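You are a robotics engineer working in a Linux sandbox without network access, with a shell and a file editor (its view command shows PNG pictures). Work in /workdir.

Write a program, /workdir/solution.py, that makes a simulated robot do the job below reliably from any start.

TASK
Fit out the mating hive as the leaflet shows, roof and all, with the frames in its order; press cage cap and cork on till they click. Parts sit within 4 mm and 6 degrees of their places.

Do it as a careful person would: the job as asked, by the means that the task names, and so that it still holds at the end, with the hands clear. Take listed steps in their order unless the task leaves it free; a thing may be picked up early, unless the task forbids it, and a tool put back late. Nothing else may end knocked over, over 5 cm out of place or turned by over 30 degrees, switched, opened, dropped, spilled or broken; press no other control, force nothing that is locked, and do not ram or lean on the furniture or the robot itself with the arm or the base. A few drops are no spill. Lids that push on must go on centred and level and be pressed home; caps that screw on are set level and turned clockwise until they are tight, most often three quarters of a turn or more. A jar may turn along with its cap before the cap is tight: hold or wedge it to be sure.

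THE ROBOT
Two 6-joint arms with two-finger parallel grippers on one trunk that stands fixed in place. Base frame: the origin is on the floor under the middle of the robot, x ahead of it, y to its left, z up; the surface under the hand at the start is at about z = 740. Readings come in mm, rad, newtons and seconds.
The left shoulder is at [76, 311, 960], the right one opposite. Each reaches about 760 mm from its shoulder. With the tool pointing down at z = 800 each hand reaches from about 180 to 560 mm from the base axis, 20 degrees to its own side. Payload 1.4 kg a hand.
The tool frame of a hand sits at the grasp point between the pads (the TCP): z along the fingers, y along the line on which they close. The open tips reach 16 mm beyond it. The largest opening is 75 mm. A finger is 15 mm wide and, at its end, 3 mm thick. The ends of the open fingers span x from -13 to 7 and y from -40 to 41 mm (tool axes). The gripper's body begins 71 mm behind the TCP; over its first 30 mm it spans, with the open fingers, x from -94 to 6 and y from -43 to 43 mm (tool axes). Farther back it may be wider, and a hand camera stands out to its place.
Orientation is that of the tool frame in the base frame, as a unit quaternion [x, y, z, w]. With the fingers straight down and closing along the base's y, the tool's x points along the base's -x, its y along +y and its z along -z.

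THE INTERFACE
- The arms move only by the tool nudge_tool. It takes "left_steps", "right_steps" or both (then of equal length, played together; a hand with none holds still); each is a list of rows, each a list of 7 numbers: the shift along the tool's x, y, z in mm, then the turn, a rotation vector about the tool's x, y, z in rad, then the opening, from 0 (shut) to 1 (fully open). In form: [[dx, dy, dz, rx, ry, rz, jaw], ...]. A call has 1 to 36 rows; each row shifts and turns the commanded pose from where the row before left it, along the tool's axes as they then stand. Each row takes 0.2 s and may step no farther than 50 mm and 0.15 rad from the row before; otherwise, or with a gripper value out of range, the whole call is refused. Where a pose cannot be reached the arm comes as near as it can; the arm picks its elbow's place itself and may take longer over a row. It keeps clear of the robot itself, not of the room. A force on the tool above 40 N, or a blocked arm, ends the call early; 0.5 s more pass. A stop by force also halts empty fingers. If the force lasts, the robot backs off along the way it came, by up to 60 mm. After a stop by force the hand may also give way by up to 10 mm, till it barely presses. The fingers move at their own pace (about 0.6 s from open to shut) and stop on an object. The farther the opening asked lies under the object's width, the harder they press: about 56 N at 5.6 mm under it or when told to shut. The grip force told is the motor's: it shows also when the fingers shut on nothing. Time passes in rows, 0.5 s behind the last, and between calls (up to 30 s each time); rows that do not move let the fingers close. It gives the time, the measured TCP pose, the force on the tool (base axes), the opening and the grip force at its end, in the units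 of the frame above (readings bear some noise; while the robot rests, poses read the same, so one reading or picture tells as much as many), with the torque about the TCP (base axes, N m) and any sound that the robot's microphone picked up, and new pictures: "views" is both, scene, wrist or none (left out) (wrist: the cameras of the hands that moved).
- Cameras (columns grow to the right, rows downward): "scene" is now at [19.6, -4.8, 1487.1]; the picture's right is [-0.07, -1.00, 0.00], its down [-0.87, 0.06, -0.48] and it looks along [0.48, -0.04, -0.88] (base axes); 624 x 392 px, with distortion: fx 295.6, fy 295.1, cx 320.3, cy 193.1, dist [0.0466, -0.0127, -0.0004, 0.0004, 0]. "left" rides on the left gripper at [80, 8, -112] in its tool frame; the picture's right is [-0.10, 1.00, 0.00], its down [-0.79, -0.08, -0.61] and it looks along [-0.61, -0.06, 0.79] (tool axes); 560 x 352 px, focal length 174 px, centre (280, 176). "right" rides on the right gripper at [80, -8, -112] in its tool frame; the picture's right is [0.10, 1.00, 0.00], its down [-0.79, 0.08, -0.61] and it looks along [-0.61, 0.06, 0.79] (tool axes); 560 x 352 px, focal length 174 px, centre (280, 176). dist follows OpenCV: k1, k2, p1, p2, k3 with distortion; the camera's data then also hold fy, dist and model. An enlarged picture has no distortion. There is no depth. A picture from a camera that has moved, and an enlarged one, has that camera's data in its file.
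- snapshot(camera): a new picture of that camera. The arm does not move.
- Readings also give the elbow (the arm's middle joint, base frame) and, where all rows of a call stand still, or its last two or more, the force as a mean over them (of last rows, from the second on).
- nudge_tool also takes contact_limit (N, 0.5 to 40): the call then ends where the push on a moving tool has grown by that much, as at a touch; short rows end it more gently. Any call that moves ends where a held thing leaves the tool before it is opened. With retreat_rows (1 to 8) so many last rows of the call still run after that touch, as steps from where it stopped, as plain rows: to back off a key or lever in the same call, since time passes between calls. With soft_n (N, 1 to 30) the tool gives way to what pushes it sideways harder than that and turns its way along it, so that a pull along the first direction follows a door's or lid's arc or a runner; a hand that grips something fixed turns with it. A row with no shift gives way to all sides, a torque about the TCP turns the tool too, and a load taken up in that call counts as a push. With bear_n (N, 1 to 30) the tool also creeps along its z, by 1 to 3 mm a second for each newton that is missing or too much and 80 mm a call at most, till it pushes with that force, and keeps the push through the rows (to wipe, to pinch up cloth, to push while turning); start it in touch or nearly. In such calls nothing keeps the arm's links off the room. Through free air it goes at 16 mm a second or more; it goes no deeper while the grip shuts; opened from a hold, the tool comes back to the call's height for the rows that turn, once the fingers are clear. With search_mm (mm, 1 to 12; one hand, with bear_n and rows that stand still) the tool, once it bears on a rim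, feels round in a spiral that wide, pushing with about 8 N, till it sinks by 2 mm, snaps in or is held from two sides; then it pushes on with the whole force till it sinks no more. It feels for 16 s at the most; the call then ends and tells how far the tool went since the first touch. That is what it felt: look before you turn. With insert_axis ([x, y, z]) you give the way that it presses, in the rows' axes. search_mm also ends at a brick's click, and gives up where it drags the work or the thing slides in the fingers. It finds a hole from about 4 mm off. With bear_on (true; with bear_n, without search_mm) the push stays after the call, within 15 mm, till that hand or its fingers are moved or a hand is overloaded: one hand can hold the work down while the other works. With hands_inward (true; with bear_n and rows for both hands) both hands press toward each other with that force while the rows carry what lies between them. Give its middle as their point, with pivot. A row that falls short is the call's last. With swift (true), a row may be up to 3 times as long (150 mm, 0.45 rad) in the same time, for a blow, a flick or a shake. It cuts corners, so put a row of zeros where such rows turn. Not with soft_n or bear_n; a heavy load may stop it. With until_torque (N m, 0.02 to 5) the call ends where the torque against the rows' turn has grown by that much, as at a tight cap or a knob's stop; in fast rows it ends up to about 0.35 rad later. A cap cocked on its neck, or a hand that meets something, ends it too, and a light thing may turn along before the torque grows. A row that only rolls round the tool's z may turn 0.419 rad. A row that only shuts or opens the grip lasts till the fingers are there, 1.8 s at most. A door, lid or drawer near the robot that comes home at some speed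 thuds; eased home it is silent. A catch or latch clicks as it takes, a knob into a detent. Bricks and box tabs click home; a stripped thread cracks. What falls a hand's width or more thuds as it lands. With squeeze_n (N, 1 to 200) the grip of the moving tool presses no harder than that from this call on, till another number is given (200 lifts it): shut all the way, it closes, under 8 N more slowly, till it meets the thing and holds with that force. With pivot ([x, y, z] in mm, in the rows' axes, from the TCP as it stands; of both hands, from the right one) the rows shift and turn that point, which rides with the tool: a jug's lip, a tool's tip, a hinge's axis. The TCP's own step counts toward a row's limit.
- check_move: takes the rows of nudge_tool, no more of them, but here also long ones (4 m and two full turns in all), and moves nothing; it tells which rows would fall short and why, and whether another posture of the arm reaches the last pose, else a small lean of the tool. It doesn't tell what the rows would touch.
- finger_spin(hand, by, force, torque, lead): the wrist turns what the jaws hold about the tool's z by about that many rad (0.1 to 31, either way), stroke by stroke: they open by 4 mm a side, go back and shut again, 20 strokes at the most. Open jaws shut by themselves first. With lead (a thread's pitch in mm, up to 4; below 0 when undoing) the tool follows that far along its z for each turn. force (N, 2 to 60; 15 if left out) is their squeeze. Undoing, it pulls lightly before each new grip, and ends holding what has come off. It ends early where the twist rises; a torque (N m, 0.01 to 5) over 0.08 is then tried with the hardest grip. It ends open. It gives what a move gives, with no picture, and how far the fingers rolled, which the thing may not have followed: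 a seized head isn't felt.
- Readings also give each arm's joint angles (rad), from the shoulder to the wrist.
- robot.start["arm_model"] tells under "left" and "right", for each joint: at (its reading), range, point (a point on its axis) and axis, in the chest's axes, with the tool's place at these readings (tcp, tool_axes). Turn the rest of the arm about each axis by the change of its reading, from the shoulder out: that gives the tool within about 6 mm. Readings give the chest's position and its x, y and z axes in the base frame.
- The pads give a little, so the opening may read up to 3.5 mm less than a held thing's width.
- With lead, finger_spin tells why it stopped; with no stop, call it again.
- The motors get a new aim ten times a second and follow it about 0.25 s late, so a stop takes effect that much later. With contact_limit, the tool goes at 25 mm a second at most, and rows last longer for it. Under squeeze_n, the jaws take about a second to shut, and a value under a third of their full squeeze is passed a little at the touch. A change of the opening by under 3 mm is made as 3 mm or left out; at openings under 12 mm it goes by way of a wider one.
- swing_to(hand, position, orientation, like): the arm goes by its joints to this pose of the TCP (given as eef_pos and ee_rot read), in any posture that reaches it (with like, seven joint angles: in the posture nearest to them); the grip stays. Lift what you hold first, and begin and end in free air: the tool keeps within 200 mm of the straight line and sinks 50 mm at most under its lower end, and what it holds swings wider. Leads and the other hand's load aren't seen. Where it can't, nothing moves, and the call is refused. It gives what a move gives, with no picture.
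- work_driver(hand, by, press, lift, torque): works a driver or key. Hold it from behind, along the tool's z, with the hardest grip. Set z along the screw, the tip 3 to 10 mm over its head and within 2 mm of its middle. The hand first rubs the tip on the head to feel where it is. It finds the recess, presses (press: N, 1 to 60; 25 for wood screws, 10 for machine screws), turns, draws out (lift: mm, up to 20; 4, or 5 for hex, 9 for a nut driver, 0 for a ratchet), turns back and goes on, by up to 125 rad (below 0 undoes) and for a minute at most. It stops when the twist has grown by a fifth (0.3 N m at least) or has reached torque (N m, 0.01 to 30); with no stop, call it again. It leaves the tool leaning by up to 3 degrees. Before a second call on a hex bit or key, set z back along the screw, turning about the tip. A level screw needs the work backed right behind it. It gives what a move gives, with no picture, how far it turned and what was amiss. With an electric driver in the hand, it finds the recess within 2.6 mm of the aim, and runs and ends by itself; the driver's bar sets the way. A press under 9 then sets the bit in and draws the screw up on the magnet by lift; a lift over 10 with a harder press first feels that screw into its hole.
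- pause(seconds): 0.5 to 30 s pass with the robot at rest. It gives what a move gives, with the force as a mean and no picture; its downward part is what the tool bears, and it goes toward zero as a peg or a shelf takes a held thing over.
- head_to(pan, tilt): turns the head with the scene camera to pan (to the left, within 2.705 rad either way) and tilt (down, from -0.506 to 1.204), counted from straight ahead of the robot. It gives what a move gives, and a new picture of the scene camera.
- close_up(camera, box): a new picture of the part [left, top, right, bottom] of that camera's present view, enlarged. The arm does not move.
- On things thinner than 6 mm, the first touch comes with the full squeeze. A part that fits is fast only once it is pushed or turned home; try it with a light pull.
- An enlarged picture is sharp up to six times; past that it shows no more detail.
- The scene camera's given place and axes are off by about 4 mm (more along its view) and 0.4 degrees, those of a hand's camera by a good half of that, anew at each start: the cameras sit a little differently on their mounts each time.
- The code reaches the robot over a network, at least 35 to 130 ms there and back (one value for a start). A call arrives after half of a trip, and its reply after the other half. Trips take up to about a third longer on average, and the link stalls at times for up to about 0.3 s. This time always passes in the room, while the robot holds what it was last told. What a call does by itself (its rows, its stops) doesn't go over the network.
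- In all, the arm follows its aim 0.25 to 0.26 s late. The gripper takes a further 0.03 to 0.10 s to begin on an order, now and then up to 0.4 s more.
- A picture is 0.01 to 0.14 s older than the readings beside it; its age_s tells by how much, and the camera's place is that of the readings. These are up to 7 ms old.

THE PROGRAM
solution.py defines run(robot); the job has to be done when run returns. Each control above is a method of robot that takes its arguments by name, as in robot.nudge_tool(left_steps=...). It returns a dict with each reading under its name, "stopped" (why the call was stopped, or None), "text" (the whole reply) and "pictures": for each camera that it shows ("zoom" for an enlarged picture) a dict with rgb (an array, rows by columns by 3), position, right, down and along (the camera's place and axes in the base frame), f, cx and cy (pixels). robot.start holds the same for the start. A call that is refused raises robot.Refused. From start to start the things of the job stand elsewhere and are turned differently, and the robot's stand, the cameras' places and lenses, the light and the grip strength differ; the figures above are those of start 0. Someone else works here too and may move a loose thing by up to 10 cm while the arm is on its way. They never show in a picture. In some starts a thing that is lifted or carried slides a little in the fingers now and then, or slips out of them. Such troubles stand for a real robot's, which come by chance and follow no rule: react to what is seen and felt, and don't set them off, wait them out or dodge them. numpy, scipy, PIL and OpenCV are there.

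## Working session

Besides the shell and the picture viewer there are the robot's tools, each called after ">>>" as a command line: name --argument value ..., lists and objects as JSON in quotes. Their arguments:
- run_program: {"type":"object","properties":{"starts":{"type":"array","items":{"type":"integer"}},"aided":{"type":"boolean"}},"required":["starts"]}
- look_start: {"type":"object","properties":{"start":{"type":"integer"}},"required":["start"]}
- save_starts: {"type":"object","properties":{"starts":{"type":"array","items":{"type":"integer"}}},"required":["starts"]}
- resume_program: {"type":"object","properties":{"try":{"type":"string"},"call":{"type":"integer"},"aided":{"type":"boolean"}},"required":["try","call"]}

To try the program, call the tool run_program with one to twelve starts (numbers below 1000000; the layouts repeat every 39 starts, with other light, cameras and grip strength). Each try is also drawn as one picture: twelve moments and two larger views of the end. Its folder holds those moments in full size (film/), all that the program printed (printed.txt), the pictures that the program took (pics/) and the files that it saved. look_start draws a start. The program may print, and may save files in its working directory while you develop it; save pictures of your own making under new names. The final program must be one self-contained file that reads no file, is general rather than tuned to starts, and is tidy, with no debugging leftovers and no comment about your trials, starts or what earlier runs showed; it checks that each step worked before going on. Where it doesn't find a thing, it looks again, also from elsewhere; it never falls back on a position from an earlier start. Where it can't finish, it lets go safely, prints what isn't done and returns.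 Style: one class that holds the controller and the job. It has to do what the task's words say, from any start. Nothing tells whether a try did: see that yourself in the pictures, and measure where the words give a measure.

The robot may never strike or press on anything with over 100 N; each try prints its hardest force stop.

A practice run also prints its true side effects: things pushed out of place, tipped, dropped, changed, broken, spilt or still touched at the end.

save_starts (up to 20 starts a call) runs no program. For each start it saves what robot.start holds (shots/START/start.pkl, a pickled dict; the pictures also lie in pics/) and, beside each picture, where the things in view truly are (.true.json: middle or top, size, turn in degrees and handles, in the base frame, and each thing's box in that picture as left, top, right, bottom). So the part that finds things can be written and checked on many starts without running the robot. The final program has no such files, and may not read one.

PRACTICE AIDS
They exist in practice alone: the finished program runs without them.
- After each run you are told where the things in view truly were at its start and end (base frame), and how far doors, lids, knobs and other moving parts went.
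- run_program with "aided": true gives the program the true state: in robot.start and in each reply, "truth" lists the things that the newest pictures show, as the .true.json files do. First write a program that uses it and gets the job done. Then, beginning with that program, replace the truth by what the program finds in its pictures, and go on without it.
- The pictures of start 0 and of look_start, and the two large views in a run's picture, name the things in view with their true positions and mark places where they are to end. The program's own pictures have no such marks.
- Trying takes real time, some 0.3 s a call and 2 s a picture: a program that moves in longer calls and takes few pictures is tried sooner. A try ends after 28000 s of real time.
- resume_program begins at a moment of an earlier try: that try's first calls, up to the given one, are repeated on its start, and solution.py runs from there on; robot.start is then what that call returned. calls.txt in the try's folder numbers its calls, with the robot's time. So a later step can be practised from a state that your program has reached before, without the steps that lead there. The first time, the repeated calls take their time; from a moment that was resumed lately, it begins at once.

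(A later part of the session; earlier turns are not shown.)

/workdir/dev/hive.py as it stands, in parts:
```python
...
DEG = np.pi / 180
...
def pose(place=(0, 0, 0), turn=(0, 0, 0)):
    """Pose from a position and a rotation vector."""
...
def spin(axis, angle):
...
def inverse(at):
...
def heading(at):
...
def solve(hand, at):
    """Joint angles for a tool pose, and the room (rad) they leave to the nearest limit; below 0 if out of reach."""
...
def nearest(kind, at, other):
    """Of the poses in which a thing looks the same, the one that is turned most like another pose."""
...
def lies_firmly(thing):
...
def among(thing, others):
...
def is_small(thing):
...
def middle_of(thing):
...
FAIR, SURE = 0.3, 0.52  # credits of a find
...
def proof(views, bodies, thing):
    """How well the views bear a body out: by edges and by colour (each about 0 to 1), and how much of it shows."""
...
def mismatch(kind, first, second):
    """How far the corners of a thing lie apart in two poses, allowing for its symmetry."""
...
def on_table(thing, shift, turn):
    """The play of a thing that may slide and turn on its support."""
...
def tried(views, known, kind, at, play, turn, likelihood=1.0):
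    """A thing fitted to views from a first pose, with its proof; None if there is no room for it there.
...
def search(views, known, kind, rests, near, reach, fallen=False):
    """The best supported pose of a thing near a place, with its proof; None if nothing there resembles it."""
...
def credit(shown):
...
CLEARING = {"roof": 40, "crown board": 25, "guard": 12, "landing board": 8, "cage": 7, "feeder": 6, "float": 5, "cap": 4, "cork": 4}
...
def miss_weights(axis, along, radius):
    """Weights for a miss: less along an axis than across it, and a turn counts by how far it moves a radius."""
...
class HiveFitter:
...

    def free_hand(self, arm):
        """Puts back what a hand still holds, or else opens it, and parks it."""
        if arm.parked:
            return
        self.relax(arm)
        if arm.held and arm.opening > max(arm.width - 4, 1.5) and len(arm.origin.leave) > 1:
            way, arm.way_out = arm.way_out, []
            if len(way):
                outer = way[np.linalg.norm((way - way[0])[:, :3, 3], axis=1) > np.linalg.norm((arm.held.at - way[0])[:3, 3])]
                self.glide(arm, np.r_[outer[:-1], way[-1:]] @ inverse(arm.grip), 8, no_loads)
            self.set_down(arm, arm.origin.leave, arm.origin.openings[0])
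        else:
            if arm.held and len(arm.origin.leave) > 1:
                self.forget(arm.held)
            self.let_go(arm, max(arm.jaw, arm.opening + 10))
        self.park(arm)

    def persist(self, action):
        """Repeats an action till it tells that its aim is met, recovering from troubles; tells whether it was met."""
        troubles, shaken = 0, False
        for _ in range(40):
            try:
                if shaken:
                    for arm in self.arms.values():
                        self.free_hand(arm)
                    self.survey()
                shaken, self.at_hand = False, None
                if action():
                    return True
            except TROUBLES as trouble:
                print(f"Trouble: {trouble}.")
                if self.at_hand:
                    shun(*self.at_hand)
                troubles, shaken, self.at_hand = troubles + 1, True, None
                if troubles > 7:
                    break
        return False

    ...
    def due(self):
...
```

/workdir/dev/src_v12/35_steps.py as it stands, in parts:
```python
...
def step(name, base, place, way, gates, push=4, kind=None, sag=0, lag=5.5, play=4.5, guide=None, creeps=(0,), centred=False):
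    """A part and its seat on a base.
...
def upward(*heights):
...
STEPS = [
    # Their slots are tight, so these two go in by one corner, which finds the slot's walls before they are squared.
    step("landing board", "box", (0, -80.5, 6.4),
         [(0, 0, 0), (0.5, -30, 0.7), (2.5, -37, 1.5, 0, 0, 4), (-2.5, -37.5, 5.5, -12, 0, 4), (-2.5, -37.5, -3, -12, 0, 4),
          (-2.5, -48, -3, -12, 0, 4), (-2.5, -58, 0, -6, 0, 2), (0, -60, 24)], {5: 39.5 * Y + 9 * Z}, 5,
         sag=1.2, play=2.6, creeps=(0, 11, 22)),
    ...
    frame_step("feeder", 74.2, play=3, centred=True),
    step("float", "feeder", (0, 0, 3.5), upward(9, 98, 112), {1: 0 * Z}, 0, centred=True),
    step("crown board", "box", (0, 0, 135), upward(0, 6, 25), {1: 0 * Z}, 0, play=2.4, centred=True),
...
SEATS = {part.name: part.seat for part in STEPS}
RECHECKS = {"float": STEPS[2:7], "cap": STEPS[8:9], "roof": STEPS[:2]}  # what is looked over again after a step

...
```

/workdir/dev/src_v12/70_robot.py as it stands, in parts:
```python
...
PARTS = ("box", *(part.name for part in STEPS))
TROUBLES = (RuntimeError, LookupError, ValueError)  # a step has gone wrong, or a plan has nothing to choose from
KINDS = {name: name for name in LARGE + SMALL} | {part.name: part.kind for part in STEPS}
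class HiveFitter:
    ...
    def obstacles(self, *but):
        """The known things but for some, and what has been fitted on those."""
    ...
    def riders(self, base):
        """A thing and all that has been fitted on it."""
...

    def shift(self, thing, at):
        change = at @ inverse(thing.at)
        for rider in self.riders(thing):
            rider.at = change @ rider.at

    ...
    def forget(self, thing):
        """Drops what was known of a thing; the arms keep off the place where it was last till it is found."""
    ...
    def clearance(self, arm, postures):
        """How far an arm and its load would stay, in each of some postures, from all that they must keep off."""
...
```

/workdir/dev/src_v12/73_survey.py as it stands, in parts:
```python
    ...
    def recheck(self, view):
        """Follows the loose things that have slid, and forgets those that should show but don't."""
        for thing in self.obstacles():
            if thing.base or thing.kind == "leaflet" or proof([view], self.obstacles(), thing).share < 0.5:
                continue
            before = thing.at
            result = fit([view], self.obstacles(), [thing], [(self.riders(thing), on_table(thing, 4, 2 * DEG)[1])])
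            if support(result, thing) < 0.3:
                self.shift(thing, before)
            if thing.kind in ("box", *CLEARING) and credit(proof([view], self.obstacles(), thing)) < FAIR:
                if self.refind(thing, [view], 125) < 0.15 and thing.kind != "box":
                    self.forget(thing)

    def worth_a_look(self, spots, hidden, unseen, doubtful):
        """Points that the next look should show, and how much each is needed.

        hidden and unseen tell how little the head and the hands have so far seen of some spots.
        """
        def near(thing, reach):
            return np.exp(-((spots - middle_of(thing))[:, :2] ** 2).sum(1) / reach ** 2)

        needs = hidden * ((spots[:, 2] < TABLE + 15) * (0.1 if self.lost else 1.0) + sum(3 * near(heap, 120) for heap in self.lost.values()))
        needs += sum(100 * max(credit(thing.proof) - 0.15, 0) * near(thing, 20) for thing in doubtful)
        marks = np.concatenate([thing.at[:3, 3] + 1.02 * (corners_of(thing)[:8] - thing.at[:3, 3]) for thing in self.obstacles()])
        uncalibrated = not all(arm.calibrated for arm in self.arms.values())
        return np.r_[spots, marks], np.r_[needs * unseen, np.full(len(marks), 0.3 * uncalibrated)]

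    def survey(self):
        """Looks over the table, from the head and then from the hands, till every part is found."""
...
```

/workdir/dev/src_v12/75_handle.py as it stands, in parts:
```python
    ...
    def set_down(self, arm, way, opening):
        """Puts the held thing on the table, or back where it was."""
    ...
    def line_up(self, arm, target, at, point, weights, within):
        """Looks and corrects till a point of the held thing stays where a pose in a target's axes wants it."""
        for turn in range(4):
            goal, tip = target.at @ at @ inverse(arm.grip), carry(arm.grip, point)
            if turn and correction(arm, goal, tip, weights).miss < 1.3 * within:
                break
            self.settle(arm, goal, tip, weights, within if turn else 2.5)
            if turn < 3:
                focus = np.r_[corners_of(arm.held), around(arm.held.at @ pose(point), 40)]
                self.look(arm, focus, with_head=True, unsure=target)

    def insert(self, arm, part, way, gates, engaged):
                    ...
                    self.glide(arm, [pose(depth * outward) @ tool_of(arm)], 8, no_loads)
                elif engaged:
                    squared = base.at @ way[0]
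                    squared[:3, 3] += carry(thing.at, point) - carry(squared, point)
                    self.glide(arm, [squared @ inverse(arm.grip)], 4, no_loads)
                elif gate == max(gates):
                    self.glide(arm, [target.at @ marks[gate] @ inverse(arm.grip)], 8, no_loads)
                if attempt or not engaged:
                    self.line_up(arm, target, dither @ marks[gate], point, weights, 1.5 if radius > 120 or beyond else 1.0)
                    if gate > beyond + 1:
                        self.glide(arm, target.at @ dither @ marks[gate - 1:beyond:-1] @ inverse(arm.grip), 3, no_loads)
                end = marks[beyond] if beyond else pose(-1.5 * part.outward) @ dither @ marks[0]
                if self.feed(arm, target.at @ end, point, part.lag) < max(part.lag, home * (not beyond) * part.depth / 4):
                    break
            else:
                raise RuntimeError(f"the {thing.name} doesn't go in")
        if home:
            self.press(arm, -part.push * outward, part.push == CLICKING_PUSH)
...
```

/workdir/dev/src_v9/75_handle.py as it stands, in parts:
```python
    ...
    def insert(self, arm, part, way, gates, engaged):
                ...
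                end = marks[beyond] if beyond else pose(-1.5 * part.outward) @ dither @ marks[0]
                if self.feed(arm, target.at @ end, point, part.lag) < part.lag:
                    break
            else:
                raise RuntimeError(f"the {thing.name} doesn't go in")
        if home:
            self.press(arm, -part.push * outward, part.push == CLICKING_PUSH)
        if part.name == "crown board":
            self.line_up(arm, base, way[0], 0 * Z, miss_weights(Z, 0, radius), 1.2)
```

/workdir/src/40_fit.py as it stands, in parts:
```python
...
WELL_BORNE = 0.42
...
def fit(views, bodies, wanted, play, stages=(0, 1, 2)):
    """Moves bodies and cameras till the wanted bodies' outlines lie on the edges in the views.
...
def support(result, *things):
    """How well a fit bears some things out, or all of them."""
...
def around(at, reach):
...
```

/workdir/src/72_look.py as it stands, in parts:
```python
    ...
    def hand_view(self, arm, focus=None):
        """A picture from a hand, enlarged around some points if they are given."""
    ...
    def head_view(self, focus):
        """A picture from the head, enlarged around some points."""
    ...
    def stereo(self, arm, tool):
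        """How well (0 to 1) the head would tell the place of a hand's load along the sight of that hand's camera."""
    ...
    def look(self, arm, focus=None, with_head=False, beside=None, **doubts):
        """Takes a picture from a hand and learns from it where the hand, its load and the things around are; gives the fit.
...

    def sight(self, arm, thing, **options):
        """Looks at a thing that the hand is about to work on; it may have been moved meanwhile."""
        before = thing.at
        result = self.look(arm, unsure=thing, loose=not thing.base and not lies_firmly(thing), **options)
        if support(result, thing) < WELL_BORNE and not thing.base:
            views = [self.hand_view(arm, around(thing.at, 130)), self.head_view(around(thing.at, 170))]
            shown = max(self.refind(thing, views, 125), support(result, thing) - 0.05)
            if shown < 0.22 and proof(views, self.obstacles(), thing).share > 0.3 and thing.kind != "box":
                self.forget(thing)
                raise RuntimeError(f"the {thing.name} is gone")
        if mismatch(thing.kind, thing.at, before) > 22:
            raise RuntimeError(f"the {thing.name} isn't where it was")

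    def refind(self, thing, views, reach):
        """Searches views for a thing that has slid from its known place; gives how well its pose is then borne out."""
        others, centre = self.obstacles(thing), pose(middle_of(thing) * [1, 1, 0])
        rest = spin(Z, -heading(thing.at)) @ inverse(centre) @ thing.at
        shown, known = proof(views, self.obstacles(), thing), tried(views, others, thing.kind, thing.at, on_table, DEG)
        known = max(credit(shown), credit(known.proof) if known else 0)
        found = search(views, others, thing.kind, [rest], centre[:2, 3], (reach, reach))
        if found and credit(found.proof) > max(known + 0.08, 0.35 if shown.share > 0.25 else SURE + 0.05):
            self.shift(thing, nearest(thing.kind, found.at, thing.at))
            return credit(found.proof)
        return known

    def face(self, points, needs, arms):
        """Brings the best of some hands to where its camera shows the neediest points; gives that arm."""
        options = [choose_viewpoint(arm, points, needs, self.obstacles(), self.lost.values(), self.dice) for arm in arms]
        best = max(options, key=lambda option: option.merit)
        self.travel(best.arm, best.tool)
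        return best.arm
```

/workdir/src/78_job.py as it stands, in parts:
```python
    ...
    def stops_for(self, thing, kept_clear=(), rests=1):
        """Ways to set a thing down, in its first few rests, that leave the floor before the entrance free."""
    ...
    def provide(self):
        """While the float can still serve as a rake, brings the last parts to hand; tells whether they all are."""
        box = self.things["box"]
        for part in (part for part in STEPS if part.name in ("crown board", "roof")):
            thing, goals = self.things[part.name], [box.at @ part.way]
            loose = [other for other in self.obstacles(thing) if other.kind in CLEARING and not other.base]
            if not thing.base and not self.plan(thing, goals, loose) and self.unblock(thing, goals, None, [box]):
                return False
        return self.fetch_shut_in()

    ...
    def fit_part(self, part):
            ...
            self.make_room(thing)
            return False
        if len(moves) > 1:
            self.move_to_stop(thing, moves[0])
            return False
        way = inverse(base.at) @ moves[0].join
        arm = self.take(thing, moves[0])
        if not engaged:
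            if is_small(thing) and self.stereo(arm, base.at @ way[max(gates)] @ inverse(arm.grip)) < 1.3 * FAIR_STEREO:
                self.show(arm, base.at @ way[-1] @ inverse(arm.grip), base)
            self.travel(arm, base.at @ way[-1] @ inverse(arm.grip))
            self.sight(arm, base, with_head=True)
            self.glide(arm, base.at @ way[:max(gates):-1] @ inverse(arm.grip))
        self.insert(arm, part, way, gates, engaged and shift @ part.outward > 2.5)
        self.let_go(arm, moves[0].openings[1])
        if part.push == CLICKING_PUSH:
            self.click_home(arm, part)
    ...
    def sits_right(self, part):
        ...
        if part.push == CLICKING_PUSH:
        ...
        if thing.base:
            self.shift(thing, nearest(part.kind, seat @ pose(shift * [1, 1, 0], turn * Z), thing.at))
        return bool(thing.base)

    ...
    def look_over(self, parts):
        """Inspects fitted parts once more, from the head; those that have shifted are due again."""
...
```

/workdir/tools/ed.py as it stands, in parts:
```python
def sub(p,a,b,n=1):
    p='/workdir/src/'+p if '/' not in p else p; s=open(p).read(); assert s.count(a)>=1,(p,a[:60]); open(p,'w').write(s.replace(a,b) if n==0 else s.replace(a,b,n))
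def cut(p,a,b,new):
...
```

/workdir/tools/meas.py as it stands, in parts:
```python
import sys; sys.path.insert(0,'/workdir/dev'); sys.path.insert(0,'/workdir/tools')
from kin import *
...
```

```bash
cd /workdir; cat > /tmp/e4.py <<'EOF'
import sys; sys.path[:0]=['/workdir/tools','/workdir']
from ed import *
cut('72_look.py','    def sight(self','    def face(self','''    def sight(self, arm, thing, **options):
        """Looks at a thing that the hand is about to work on; it, or another one nearby, may have been moved meanwhile."""
        known = {other.name: other.at for other in self.obstacles()}
        result = self.look(arm, unsure=thing, loose=not thing.base and not lies_firmly(thing), **options)
        suspects = [self.things[name] for name, (share, count) in result.borne.items() if share < 0.15 and count > 100]
        suspects = [other for other in suspects if other.kind in MOVABLE and not other.base and not among(other, [thing, arm.held])]
        if support(result, thing) < WELL_BORNE - 0.06 * bool(thing.base):
            suspects.append(self.foundation(thing))
        for suspect in suspects:
            views = [self.hand_view(arm, around(suspect.at, 130)), self.head_view(around(suspect.at, 170))]
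            shown = max(self.refind(suspect, views, 125), support(result, thing) - 0.05)
            if suspect is thing and shown < 0.22 and proof(views, self.obstacles(), thing).share > 0.3 and thing.kind != "box":
                self.forget(thing)
                raise RuntimeError(f"the {thing.name} is gone")
        for other in (thing, *suspects):
            if mismatch(other.kind, other.at, known[other.name]) > 22:
                raise RuntimeError(f"the {other.name} isn't where it was")

    def refind(self, thing, views, reach):
        """Searches views for a thing that has slid from its known place, or for its lid; gives how well it is then borne out."""
        top = [thing, *(rider for rider in self.riders(thing) if rider.kind in ("crown board", "roof"))][-1]
        others, centre = self.obstacles(thing), pose(middle_of(top) * [1, 1, 0])
        rest = spin(Z, -heading(top.at)) @ inverse(centre) @ top.at
        shown, known = proof(views, self.obstacles(), top), tried(views, others, top.kind, top.at, on_table, DEG)
        known = max(credit(shown), credit(known.proof) if known else 0)
        found = search(views, others, top.kind, [rest], centre[:2, 3], (reach, reach))
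        if not found or credit(found.proof) < max(known + 0.08, 0.35 if shown.share > 0.25 else SURE + 0.05):
            return known
        turned_round = len(self.riders(thing)) > 1 and abs(heading(found.at @ inverse(top.at))) > np.pi / 2
        self.shift(thing, nearest(top.kind, found.at @ spin(Z, np.pi * turned_round), top.at) @ inverse(top.at) @ thing.at)
        return credit(found.proof)

''')
sub('70_robot.py','''    def shift(self, thing, at):''','''    def foundation(self, thing):
        """The thing itself or, if it is fitted, the loose thing that bears it."""
        return self.foundation(self.things[thing.base]) if thing.base else thing

    def shift(self, thing, at):''')
sub('70_robot.py','''TROUBLES = (''','''MOVABLE = ("box", *CLEARING)
TROUBLES = (''')
cut('73_survey.py','''        for thing in self.obstacles():
            if thing.base or thing.kind == "leaflet"''','''    def worth_a_look''','''        for thing in self.obstacles():
            covered = thing.kind != "box" and proof([view], self.obstacles(), thing).share < 0.5
            if thing.base or thing.kind == "leaflet" or covered:
                continue
            before = thing.at
            result = fit([view], self.obstacles(), [thing], [(self.riders(thing), on_table(thing, 4, 2 * DEG)[1])])
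            if support(result, thing) < 0.3:
                self.shift(thing, before)
            if thing.kind in MOVABLE and credit(proof([view], self.obstacles(), thing)) < (FAIR if is_small(thing) else SURE):
                if self.refind(thing, [view], 125) < 0.15 and thing.kind != "box":
                    self.forget(thing)

''')
# float
sub('35_steps.py','''    step("float", "feeder", (0, 0, 3.5), upward(9, 98, 112), {1: 0 * Z}, 0, centred=True),''','''    step("float", "box", (74.2, 0, 41), upward(8, 75, 97, 112), {1: 0 * Z, 2: 0 * Z}, 0, play=3.1, guide="feeder"),''')
sub('35_steps.py','''RECHECKS = {"float": STEPS[2:7], "cap": STEPS[8:9], "roof": STEPS[:2]}  # what is looked over again after a step''','''# What is looked over again after a step.
RECHECKS = {"float": STEPS[2:7], "crown board": STEPS[8:9], "cap": STEPS[8:9], "roof": STEPS[:2]}''')
sub('78_job.py','''            self.shift(thing, nearest(part.kind, seat @ pose(shift * [1, 1, 0], turn * Z), thing.at))''','''            self.shift(thing, seat @ pose(shift * [1, 1, 0], turn * Z))''')
sub('75_handle.py','''        """Looks and corrects till a point of the held thing stays where a pose in a target's axes wants it."""
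        for turn in range(4):''','''        """Looks and corrects till a point of the held thing stays where a pose in a target's axes wants it.

        Gives how well the last look bore the held thing out.
        """
        for turn in range(4):''')
sub('75_handle.py','''                self.look(arm, focus, with_head=True, unsure=target)
''','''                shown = support(self.look(arm, focus, with_head=True, unsure=target), arm.held)
        return shown
''')
sub('75_handle.py','''                    self.line_up(arm, target, dither @ marks[gate], point, weights, 1.5 if radius > 120 or beyond else 1.0)
''','''                    within = 1.5 if radius > 120 or beyond and not is_small(thing) else 1.0
                    if self.line_up(arm, target, dither @ marks[gate], point, weights, within) < 0.2 and gate < max(gates):
                        raise RuntimeError(f"the {thing.name} has turned in the fingers")
''')
cut('75_handle.py','''            box = self.things["box"]
            true_base''',None,'''            self.line_up(arm, base, way[0], 0 * Z, miss_weights(Z, 0, radius), 1.2)
''')
sub('78_job.py','''            if is_small(thing) and self.stereo(arm, base.at''','''            if is_small(thing) and self.stereo(arm, base.at''')
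sub('78_job.py','''            self.set_down(arm, arm.origin.leave, arm.origin.openings[0])''','''            self.set_down(arm, self.way_down(arm), arm.origin.openings[0])''')
sub('78_job.py','''    def free_hand(self, arm):''','''    def way_down(self, arm):
        """The way back for a hand's load or, if that is no longer to be had, the handiest way to set it down."""
        def ease(way):
            postures, rooms = solve(arm.hand, way[[0, -1]] @ inverse(arm.grip))
            return min(100 * rooms.min(), self.clearance(arm, postures[1:])[0], 25)

        if ease(arm.origin.leave) > 1:
            return arm.origin.leave
        stops = self.stops_for(arm.held, rests=4)
        return max(stops, key=lambda way: ease(way) + 5 * way[0, 2, 2], default=arm.origin.leave)

    def free_hand(self, arm):''')
sub('78_job.py','''                    self.survey()
                shaken''','''                    self.survey()
                    self.look_over([part for part in STEPS for due in self.due()[:1] if part.name in (due.base, due.guide)])
                shaken''')
EOF
python3 /tmp/e4.py; python3 build.py; grep -n "self.look(arm, unsure=base)" -B3 src/75_handle.py; grep -n "in_the_dark" src/*.py
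```

```text
105-                self.glide(arm, [goal], 8)
106-                self.settle(arm, goal, tip, miss_weights(Z, 0.5, 10), 1.5, 3)
107-                if height > 10:
108:                    self.look(arm, unsure=base)
src/40_fit.py:91:def in_the_dark(points, bodies):
src/40_fit.py:123:    keep = in_sight(view, np.concatenate(points)) & ~in_the_dark(np.concatenate(points), bodies)
src/50_find.py:25:    rays = rays[(who == 0) & ~in_the_dark(view.at[:3, 3] + far[:, None] * rays, bodies)][:count]Traceback (most recent call last):
  File "/tmp/e4.py", line 81, in <module>
    sub('78_job.py','''            self.set_down(arm, arm.origin.leave, arm.origin.openings[0])''','''            self.set_down(arm, self.way_down(arm), arm.origin.openings[0])''')
    ~~~^^^^^^^^^^^^^^^^^^^^^^^^^^^^^^^^^^^^^^^^^^^^^^^^^^^^^^^^^^^^^^^^^^^^^^^^^^^^^^^^^^^^^^^^^^^^^^^^^^^^^^^^^^^^^^^^^^^^^^^^^^^^^^^^^^^^^^^^^^^^^^^^^^^^^^^^^^^^^^^^^^^^^^^^^^^^^
  File "/workdir/tools/ed.py", line 2, in sub
    p='/workdir/src/'+p if '/' not in p else p; s=open(p).read(); assert s.count(a)>=1,(p,a[:60]); open(p,'w').write(s.replace(a,b) if n==0 else s.replace(a,b,n))
                                                                         ^^^^^^^^^^^^^
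AssertionError: ('/workdir/src/78_job.py', '            self.set_down(arm, arm.origin.leave, arm.origin.')
```

```bash
cd /workdir; cat /tmp/e4.py; wc -l src/*.py
```

```text
import sys; sys.path[:0]=['/workdir/tools','/workdir']
from ed import *
cut('72_look.py','    def sight(self','    def face(self','''    def sight(self, arm, thing, **options):
        """Looks at a thing that the hand is about to work on; it, or another one nearby, may have been moved meanwhile."""
        known = {other.name: other.at for other in self.obstacles()}
        result = self.look(arm, unsure=thing, loose=not thing.base and not lies_firmly(thing), **options)
        suspects = [self.things[name] for name, (share, count) in result.borne.items() if share < 0.15 and count > 100]
        suspects = [other for other in suspects if other.kind in MOVABLE and not other.base and not among(other, [thing, arm.held])]
        if support(result, thing) < WELL_BORNE - 0.06 * bool(thing.base):
            suspects.append(self.foundation(thing))
        for suspect in suspects:
            views = [self.hand_view(arm, around(suspect.at, 130)), self.head_view(around(suspect.at, 170))]
            shown = max(self.refind(suspect, views, 125), support(result, thing) - 0.05)
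            if suspect is thing and shown < 0.22 and proof(views, self.obstacles(), thing).share > 0.3 and thing.kind != "box":
                self.forget(thing)
                raise RuntimeError(f"the {thing.name} is gone")
        for other in (thing, *suspects):
            if mismatch(other.kind, other.at, known[other.name]) > 22:
                raise RuntimeError(f"the {other.name} isn't where it was")

    def refind(self, thing, views, reach):
        """Searches views for a thing that has slid from its known place, or for its lid; gives how well it is then borne out."""
        top = [thing, *(rider for rider in self.riders(thing) if rider.kind in ("crown board", "roof"))][-1]
        others, centre = self.obstacles(thing), pose(middle_of(top) * [1, 1, 0])
        rest = spin(Z, -heading(top.at)) @ inverse(centre) @ top.at
        shown, known = proof(views, self.obstacles(), top), tried(views, others, top.kind, top.at, on_table, DEG)
        known = max(credit(shown), credit(known.proof) if known else 0)
        found = search(views, others, top.kind, [rest], centre[:2, 3], (reach, reach))
        if not found or credit(found.proof) < max(known + 0.08, 0.35 if shown.share > 0.25 else SURE + 0.05):
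            return known
        turned_round = len(self.riders(thing)) > 1 and abs(heading(found.at @ inverse(top.at))) > np.pi / 2
        self.shift(thing, nearest(top.kind, found.at @ spin(Z, np.pi * turned_round), top.at) @ inverse(top.at) @ thing.at)
        return credit(found.proof)

''')
sub('70_robot.py','''    def shift(self, thing, at):''','''    def foundation(self, thing):
        """The thing itself or, if it is fitted, the loose thing that bears it."""
        return self.foundation(self.things[thing.base]) if thing.base else thing

    def shift(self, thing, at):''')
sub('70_robot.py','''TROUBLES = (''','''MOVABLE = ("box", *CLEARING)
TROUBLES = (''')
cut('73_survey.py','''        for thing in self.obstacles():
            if thing.base or thing.kind == "leaflet"''','''    def worth_a_look''','''        for thing in self.obstacles():
            covered = thing.kind != "box" and proof([view], self.obstacles(), thing).share < 0.5
            if thing.base or thing.kind == "leaflet" or covered:
                continue
            before = thing.at
            result = fit([view], self.obstacles(), [thing], [(self.riders(thing), on_table(thing, 4, 2 * DEG)[1])])
            if support(result, thing) < 0.3:
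                self.shift(thing, before)
            if thing.kind in MOVABLE and credit(proof([view], self.obstacles(), thing)) < (FAIR if is_small(thing) else SURE):
                if self.refind(thing, [view], 125) < 0.15 and thing.kind != "box":
                    self.forget(thing)

''')
# float
sub('35_steps.py','''    step("float", "feeder", (0, 0, 3.5), upward(9, 98, 112), {1: 0 * Z}, 0, centred=True),''','''    step("float", "box", (74.2, 0, 41), upward(8, 75, 97, 112), {1: 0 * Z, 2: 0 * Z}, 0, play=3.1, guide="feeder"),''')
sub('35_steps.py','''RECHECKS = {"float": STEPS[2:7], "cap": STEPS[8:9], "roof": STEPS[:2]}  # what is looked over again after a step''','''# What is looked over again after a step.
RECHECKS = {"float": STEPS[2:7], "crown board": STEPS[8:9], "cap": STEPS[8:9], "roof": STEPS[:2]}''')
sub('78_job.py','''            self.shift(thing, nearest(part.kind, seat @ pose(shift * [1, 1, 0], turn * Z), thing.at))''','''            self.shift(thing, seat @ pose(shift * [1, 1, 0], turn * Z))''')
sub('75_handle.py','''        """Looks and corrects till a point of the held thing stays where a pose in a target's axes wants it."""
        for turn in range(4):''','''        """Looks and corrects till a point of the held thing stays where a pose in a target's axes wants it.

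        Gives how well the last look bore the held thing out.
        """
        for turn in range(4):''')
sub('75_handle.py','''                self.look(arm, focus, with_head=True, unsure=target)
''','''                shown = support(self.look(arm, focus, with_head=True, unsure=target), arm.held)
        return shown
''')
sub('75_handle.py','''                    self.line_up(arm, target, dither @ marks[gate], point, weights, 1.5 if radius > 120 or beyond else 1.0)
''','''                    within = 1.5 if radius > 120 or beyond and not is_small(thing) else 1.0
                    if self.line_up(arm, target, dither @ marks[gate], point, weights, within) < 0.2 and gate < max(gates):
                        raise RuntimeError(f"the {thing.name} has turned in the fingers")
''')
cut('75_handle.py','''            box = self.things["box"]
            true_base''',None,'''            self.line_up(arm, base, way[0], 0 * Z, miss_weights(Z, 0, radius), 1.2)
''')
sub('78_job.py','''            if is_small(thing) and self.stereo(arm, base.at''','''            if is_small(thing) and self.stereo(arm, base.at''')
sub('78_job.py','''            self.set_down(arm, arm.origin.leave, arm.origin.openings[0])''','''            self.set_down(arm, self.way_down(arm), arm.origin.openings[0])''')
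sub('78_job.py','''    def free_hand(self, arm):''','''    def way_down(self, arm):
        """The way back for a hand's load or, if that is no longer to be had, the handiest way to set it down."""
        def ease(way):
            postures, rooms = solve(arm.hand, way[[0, -1]] @ inverse(arm.grip))
            return min(100 * rooms.min(), self.clearance(arm, postures[1:])[0], 25)

        if ease(arm.origin.leave) > 1:
            return arm.origin.leave
        stops = self.stops_for(arm.held, rests=4)
        return max(stops, key=lambda way: ease(way) + 5 * way[0, 2, 2], default=arm.origin.leave)

    def free_hand(self, arm):''')
sub('78_job.py','''                    self.survey()
                shaken''','''                    self.survey()
                    self.look_over([part for part in STEPS for due in self.due()[:1] if part.name in (due.base, due.guide)])
                shaken''')
    97 src/10_geometry.py
    91 src/20_arm.py
   195 src/30_shapes.py
    67 src/35_steps.py
   269 src/40_fit.py
   342 src/50_find.py
   341 src/60_plan.py
   351 src/62_slide.py
   149 src/68_control.py
   196 src/70_robot.py
   180 src/72_look.py
   124 src/73_survey.py
   185 src/75_handle.py
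    69 src/77_slide.py
   313 src/78_job.py
    72 src/79_run.py
  3041 total
```

```bash
cd /workdir; cat src/79_run.py
```

```text
    # ------------------------------------------------------------ getting out of trouble

    def free_hand(self, arm):
        """Puts back what a hand still holds, or else opens it, and parks it."""
        if arm.parked:
            return
        self.relax(arm)
        if arm.held and arm.opening > max(arm.width - 4, 1.5) and len(arm.origin.leave) > 1:
            way, arm.way_out = arm.way_out, []
            if len(way):
                outer = way[np.linalg.norm((way - way[0])[:, :3, 3], axis=1) > np.linalg.norm((arm.held.at - way[0])[:3, 3])]
                self.glide(arm, np.r_[outer[:-1], way[-1:]] @ inverse(arm.grip), 8, no_loads)
            self.set_down(arm, arm.origin.leave, arm.origin.openings[0])
        else:
            if arm.held and len(arm.origin.leave) > 1:
                self.forget(arm.held)
            self.let_go(arm, max(arm.jaw, arm.opening + 10))
        self.park(arm)

    def persist(self, action):
        """Repeats an action till it tells that its aim is met, recovering from troubles; tells whether it was met."""
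        troubles, shaken = 0, False
        for _ in range(40):
            try:
                if shaken:
                    for arm in self.arms.values():
                        self.free_hand(arm)
                    self.survey()
                shaken, self.at_hand = False, None
                if action():
                    return True
            except TROUBLES as trouble:
                print(f"Trouble: {trouble}.")
                if self.at_hand:
                    shun(*self.at_hand)
                troubles, shaken, self.at_hand = troubles + 1, True, None
                if troubles > 7:
                    break
        return False

    def give_up(self):
        """Leaves both hands empty and clear, as far as that can be done."""
        for arm, _ in product(self.arms.values(), range(3)):
            try:
                self.free_hand(arm)
            except TROUBLES as trouble:
                print(f"Trouble: {trouble}.")

    def due(self):
        return [part for part in STEPS if part.name not in self.things or not self.things[part.name].base]

    def advance(self):
        """Takes the next part a step toward its seat; tells whether it is there."""
        for part in self.due()[:1]:
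            ready = {"float": self.provide, "crown board": self.fetch_shut_in}.get(part.name, lambda: True)
            return ready() and self.fit_part(part) and self.look_over(RECHECKS.get(part.name, []))
        return True

    def run(self):
        going = self.persist(self.survey) and self.persist(self.place_box)
        for _ in range(len(STEPS) + 8):
            self.persist(self.put_rack_back)
            going = going and self.persist(self.advance)
        self.give_up()
        if not self.rack_is_back():
            print("The rack isn't back in its place.")
        print("Not fitted: " + ", ".join(part.name for part in self.due()) + "." if self.due() else "The hive is fitted out.")


def run(robot):
    HiveFitter(robot).run()
```

```bash
cd /workdir; cat src/78_job.py
```

```text
    # ------------------------------------------------------------ the job

    def reserved(self):
        """The rack's own place, while it is away."""
        return [] if self.rack_home is None else [body("rack", self.rack_home, "place of the rack")]

    def best_stand(self, staying, kept_clear=()):
        things = self.things | {place.name: place for place in self.reserved()}
        return choose_stand(things, self.ground, staying, self.poor_stands, kept_clear)

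    def stops_for(self, thing, kept_clear=(), rests=1):
        """Ways to set a thing down, in its first few rests, that leave the floor before the entrance free."""
        due = self.due()[0]
        apron = [body("apron", self.things["box"].at)] * (due in STEPS[:2] and (due.name != thing.name or bool(kept_clear)))
        return [way for rest in rests_of(thing.kind)[:rests]
                for way in free_stops(thing.kind, rest, self.obstacles(thing), [*apron, *self.reserved(), *kept_clear], self.ground)
                if mismatch(thing.kind, way[0], thing.at) > 25]

    def open_ways(self, thing, ways, ignored):
        loose = [other for other in self.obstacles(thing, *ignored) if other.kind in CLEARING and not other.base]
        return [way for way in ways if gaps(carry_balls(way, filling(thing.kind)), loose).min() > 0]

    def plan(self, thing, goals, ignored=()):
        """The moves that take a thing to one of some ways, were some other things gone; None if there are none."""
        obstacles, upright = self.obstacles(thing, *ignored), thing.at[2, :3] @ rests_of(thing.kind)[0][2, :3] > 0.9
        return choose_moves(grasps_of(thing.kind), lifting_way(thing.kind, thing.at, obstacles), self.open_ways(thing, goals, ignored),
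                            partial(self.stops_for, thing, rests=1 if upright else 4), obstacles, self.ground)

    def plan_shoves(self, thing, goals, ignored=()):
        """Strokes that bring a thing to where a hand can take it, and then the moves to its goals; None if there are none."""
        grasps, obstacles = grasps_of(thing.kind), self.obstacles(thing, *ignored)
        goals = [way for way in self.open_ways(thing, goals, ignored) if len(goals) > 1 or best_hold(grasps, way, obstacles)]
        if not goals or corners_of(thing)[:, 2].min() > TABLE + 3:
            return None
        priors = np.tile(np.where(np.isfinite(rough_costs(grasps, turned_about(thing))).any((0, 1)), DETOUR, np.inf), (2, 1))
        if len(goals) == 1:
            balls = carry_balls(goals[0][0] @ grasps.tools, hand_balls("left", grasps.widths + 9))
            suited = np.isfinite(rough_costs(grasps, goals)[0]) & (gaps(balls, obstacles).min(1) > 1)
            priors -= DETOUR * np.repeat(suited.reshape(2, -1, grasps.alike).any(2), grasps.alike, axis=1)
        with_rake = any(other.kind == "float" and not other.base for other in self.obstacles(thing))
        chains = ((chain, body(thing.kind, chain[-1].poses[-1], thing.name))
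                  for chain in choose_shoves(thing, priors + grasps.costs, obstacles, self.ground, with_rake))
        for chain, shoved_thing in islice((pair for pair in chains if lifting_cost(pair[1], obstacles) < np.inf), 8):
            moves = self.plan(shoved_thing, goals, ignored)
            if moves:
                return chain + moves
        return None

    def move_to_stop(self, thing, move):
        self.set_down(self.take(thing, move), move.join, move.openings[1])

    def clear_away(self, thing, kept_clear, staying):
        """Takes a loose thing a step toward a place where it is out of the way; tells whether it could."""
        if thing.kind == "box":
            stand = self.best_stand(staying, kept_clear)
            return len(stand.route) > 1 and self.move_box(stand, staying)
        if self.cleared.count(thing.name) > 12:
            return False
        self.cleared.append(thing.name)
        vacated = self.vacated.get(thing.name, [])
        for lanes in [vacated + kept_clear, kept_clear][not vacated:]:
            stops = self.stops_for(thing, lanes) or self.stops_for(thing, kept_clear[-2:])
            moves = self.plan(thing, stops)
            if moves:
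                break
        if self.unblock(thing, stops, moves, staying):
            return True
        if moves:
            self.vacated[thing.name] = vacated + kept_clear
            self.move_to_stop(thing, moves[0])
        return bool(moves)

    def unblock(self, thing, goals, moves, staying):
        """Clears away what keeps the hand off a thing, or shoves that, if the moves to its goals are poor or none; tells whether it did."""
        limit = price(moves) - DETOUR - 3
        if limit < 4:
            return False
        ends = np.array([[*middle_of(thing), 0], *[[*way[-1, :3, 3], 0] for way in goals if len(goals) == 1]])
        near = [other for other in self.obstacles(thing, *staying) if not other.base and gaps(ends, [other], 240.0).min() < 240]
        loose = sorted((other for other in near if other.kind in CLEARING), key=lambda other: -CLEARING[other.kind])
        boxes = [other for other in near if other.kind == "box"]

        def better_moves(*arguments):
            others = self.plan(*arguments)
            return others if price(others) < limit else None

        planners = [better_moves] if moves else [self.plan, self.plan_shoves]
        for ignored, planner in list(product([[], *filter(None, (loose, boxes and boxes + loose))], planners))[1:]:
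            found = planner(thing, goals, ignored)
            if not found:
                continue
            aside = [other for other in ignored if gaps(carry_balls(other.at, filling(other.kind)), lanes_of(thing, found)).min() > 5]
            for spared in [aside, *([other] for other in ignored)]:
                fewer = [other for other in ignored if not among(other, spared)]
                without = 0 < len(fewer) < len(ignored) and planner(thing, goals, fewer)
                ignored, found = (fewer, without) if without else (ignored, found)
            if not ignored:
                self.shove(thing, found[0])
                return True
            if len(staying) < 3 and any(self.clear_away(other, lanes_of(thing, found), [*staying, thing]) for other in ignored[::-1]):
                return True
        return not moves and len(staying) < 3 and self.slide_aside(thing, goals, loose, staying)

    def in_rack(self):
        racks = [thing for thing in self.obstacles() if thing.kind == "rack"]
        return [thing for rack in racks for thing in self.obstacles(rack)
                if (np.abs(carry(inverse(rack.at), middle_of(thing))[:2]) < (125, 55)).all()]

    @contextmanager
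    def loaded_rack(self):
        """Lets what hangs in the rack count as a part of it for a while."""
        hanging = self.in_rack()
        for thing in hanging:
            thing.base = "rack"
        try:
            yield
        finally:
            for thing in hanging:
                thing.base = None

    def routes_for(self, thing, staying):
        away = thing.kind == "rack" and self.rack_home is not None
        with self.loaded_rack():
            slides = slides_of(thing, self.obstacles() + self.reserved() * (not away), self.ground, staying)
        return routes_near(thing, self.rack_home if away else thing.at, slides)

    def slide(self, thing, berth, staying):
        """Clears one thing out of the way of the box or the rack, or else slides that along its route; tells whether it could."""
        if berth.blockers:
            lanes = [body(thing.kind, at) for at in berth.route]
            return any(self.clear_away(other, lanes, [*staying, thing]) for other in berth.blockers)
        if thing.kind == "rack" and self.rack_home is None:
            self.rack_home = thing.at
        with self.loaded_rack():
            self.drag(thing, smoothed(berth.route))
        return True

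    def would_do(self, thing, goals, ignored, other, at):
        """Tells whether a thing could be got to its goals, were some things gone and another one elsewhere."""
        with self.loaded_rack():
            before = other.at
            self.shift(other, at)
            goals = [at @ inverse(before) @ way for way in goals] if other.kind == "box" and len(goals) == 1 else goals
            found = self.plan(thing, goals, ignored) or self.plan_shoves(thing, goals, ignored)
            self.shift(other, before)
        return bool(found)

    def slide_aside(self, thing, goals, loose, staying):
        """Makes way for a hand where the rack or the open box keeps it off a thing; tells whether it did."""
        heavy = [self.things[name] for name in ("rack", "box")[:2 - bool(self.things["crown board"].base)] if name in self.things]
        heavy = [other for other in heavy if not among(other, staying) and not among(thing, self.in_rack())]
        for other, ignored in [(other, loose) for other in heavy] + [(one, [two, *loose]) for two, one in permutations(heavy, 2)]:
            trial = partial(self.would_do, thing, goals)
            if trial([other, *ignored], other, other.at) and not trial(ignored, other, other.at):
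                for berth in islice(self.routes_for(other, [*staying, thing]), 70):
                    if trial(ignored, other, berth.route[-1]):
                        return self.slide(other, berth, [*staying, thing])
        return False

    def rack_is_back(self):
        return self.rack_home is None or off_place("rack", self.things["rack"].at, self.rack_home) < RACK_LEEWAY + 5

    def put_rack_back(self):
        """Takes the rack a step toward its place; tells whether there is no more to be done about it."""
        if self.rack_is_back():
            return True
        rack, staying = self.things["rack"], [self.things["box"]]
        berth = next(self.routes_for(rack, staying), None)
        return not berth or off_place("rack", berth.route[-1], self.rack_home) > RACK_LEEWAY or not self.slide(rack, berth, staying)

    def shut_in(self, stand):
        """The loose parts that a hand could hardly take when they are due, were the box at the end of its route."""
        fixed, hive = [thing for thing in self.obstacles() if thing.name not in PARTS], [body("box", stand.route[-1])]
        for part in STEPS:
            thing = self.things[part.name]
            if not thing.base and part.kind in CLEARING:
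                if lifting_cost(thing, fixed + hive) > min(lifting_cost(thing, fixed) + 9, 99 if CLEARING[part.kind] < 20 else np.inf):
                    yield thing
            if part.name == "crown board":
                hive.append(body("roof", stand.route[-1] @ SEATS["roof"]))

    def move_box(self, stand, staying, fetched=()):
        """Clears one thing out of the box's way, or else slides the box along its route; tells whether it could."""
        kept_clear = [body("box", at) for at in stand.route] + [body("apron", stand.route[-1])]
        for thing in [*fetched, *stand.blockers]:
            berth = [body("berth", stand.route[-1])] * among(thing, fetched)
            if self.clear_away(thing, berth + kept_clear, staying and [*staying, self.things["box"]]):
                return True
        if len(stand.route) > 1 and not stand.blockers:
            self.drag(self.things["box"], smoothed(stand.route))
            self.look_over(STEPS[:2])
            return True
        return False

    def place_box(self):
        """Turns and slides the box toward where the arms can work on it; tells whether it already stands there."""
        stuck = []
        while len(stuck) < 4:
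            stand = self.best_stand(stuck)
            if self.move_box(stand, [], [] if stuck else list(self.shut_in(stand))):
                return False
            if not stand.blockers:
                break
            stuck += stand.blockers
        return True

    def fetch_shut_in(self):
        """Fetches one of the parts that the closed hive would shut in; tells whether none is left."""
        stand = Record(route=self.things["box"].at[None], blockers=[])
        return not self.move_box(stand, [], list(self.shut_in(stand)))

    def provide(self):
        """While the float can still serve as a rake, brings the last parts to hand; tells whether they all are."""
        box = self.things["box"]
        for part in (part for part in STEPS if part.name in ("crown board", "roof")):
            thing, goals = self.things[part.name], [box.at @ part.way]
            loose = [other for other in self.obstacles(thing) if other.kind in CLEARING and not other.base]
            if not thing.base and not self.plan(thing, goals, loose) and self.unblock(thing, goals, None, [box]):
                return False
        return self.fetch_shut_in()

    def make_room(self, thing):
        """Where no hand can bring a part to its place, first has it looked for anew, then tries another stand for the box."""
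        if thing.name in self.doubted and not self.things["crown board"].base:
            if lifting_cost(thing, self.obstacles(thing)) < np.inf:
                self.poor_stands.append(self.things["box"].at)
            if not self.place_box():
                return
        self.doubted.add(thing.name)
        self.forget(thing)
        raise RuntimeError(f"no hand can bring the {thing.name} to its place")

    def fit_part(self, part):
        """Takes a part a step toward its seat; tells whether it is there."""
        thing, base = self.things[part.name], self.things[part.base]
        seat, gate = base.at @ part.seat, min(part.gates)
        shift, turn = off_seat(part.kind, thing.at, seat)
        engaged = (np.linalg.norm(turn) < 22 * DEG and np.linalg.norm(np.cross(shift, part.outward)) < 13
                   and np.linalg.norm(shift) < part.depth + 8)
        if engaged:
            way, gates = way_home(part), {gate: part.gates[gate]}
            moves = choose_moves(grasps_of(part.kind), thing.at[None], [base.at @ way], list, self.obstacles(thing), self.ground)
        else:
            way, gates = part.way, part.gates
            moves = self.plan(thing, [base.at @ way])
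        if not (engaged and moves) and self.unblock(thing, [base.at @ way], moves, [self.things["box"]]):
            return False
        if not moves:
            self.make_room(thing)
            return False
        if len(moves) > 1:
            self.move_to_stop(thing, moves[0])
            return False
        way = inverse(base.at) @ moves[0].join
        arm = self.take(thing, moves[0])
        if not engaged:
            if is_small(thing) and self.stereo(arm, base.at @ way[max(gates)] @ inverse(arm.grip)) < 1.3 * FAIR_STEREO:
                self.show(arm, base.at @ way[-1] @ inverse(arm.grip), base)
            self.travel(arm, base.at @ way[-1] @ inverse(arm.grip))
            self.sight(arm, base, with_head=True)
            self.glide(arm, base.at @ way[:max(gates):-1] @ inverse(arm.grip))
        self.insert(arm, part, way, gates, engaged and shift @ part.outward > 2.5)
        self.let_go(arm, moves[0].openings[1])
        if part.push == CLICKING_PUSH:
            self.click_home(arm, part)
        return self.inspect(part, arm)

    def sits_right(self, part):
        """Tells whether a part is on its seat, as far as it is known, and if so notes that it is fitted."""
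        thing, seat = self.things[part.name], self.things[part.base].at @ part.seat
        shift, turn = off_seat(part.kind, thing.at, seat)
        shift -= min(shift @ part.outward, 0) * part.outward
        level = np.abs(carry(thing.at, thing.shape.hull)[:, 2] - carry(seat, thing.shape.hull)[:, 2]).max() < 4.5
        placed = np.linalg.norm(shift[:2]) < part.play and abs(turn[2]) * thing.shape.half[:2].max() < part.play + 0.5
        if part.push == CLICKING_PUSH:
            level, placed, shift = part.name in self.clicked, np.linalg.norm(shift) < 12, 0 * shift
        thing.base = part.base if level and placed else None
        if thing.base:
            self.shift(thing, seat @ pose(shift * [1, 1, 0], turn * Z))
        return bool(thing.base)

    def inspect(self, part, arm=None):
        """Looks at a part that has been put, in doubt also from elsewhere; tells whether it sits right."""
        thing, base = self.things[part.name], self.things[part.base]
        thing.base = None
        for again in (False, True):
            seat = nearest(part.kind, base.at @ part.seat, thing.at)
            haunts = [nearest(part.kind, at, seat) for at in base.at @ part.haunts]
            focus, doubts = np.r_[corners_of(thing), around(seat, 30)], {"unsure": thing, "loose": True, "guesses": haunts}
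            if again:
                points = carry(seat, thing.shape.edges[:, :2].mean(1))
                arm = self.face(points, np.ones(len(points)), self.arms.values())
                self.look(arm)
            if arm:
                shown = support(self.look(arm, focus, True, base if part.name == "crown board" else None, **doubts), thing)
            else:
                shown = support(self.interpret([self.head_view(np.r_[focus, corners_of(base)])], **doubts), thing)
            if (shown > 0.25 or again and part.name in self.clicked) and self.sits_right(part):
                return True
            if arm and shown > (0.2 if again else WELL_BORNE):
                return False
        self.forget(thing)
        raise RuntimeError(f"the {part.name} doesn't show at its place")

    def look_over(self, parts):
        """Inspects fitted parts once more, from the head; those that have shifted are due again."""
        for part in parts:
            if self.things[part.name].base:
                for arm in self.arms.values():
                    self.park(arm)
                self.inspect(part)
        return True
```

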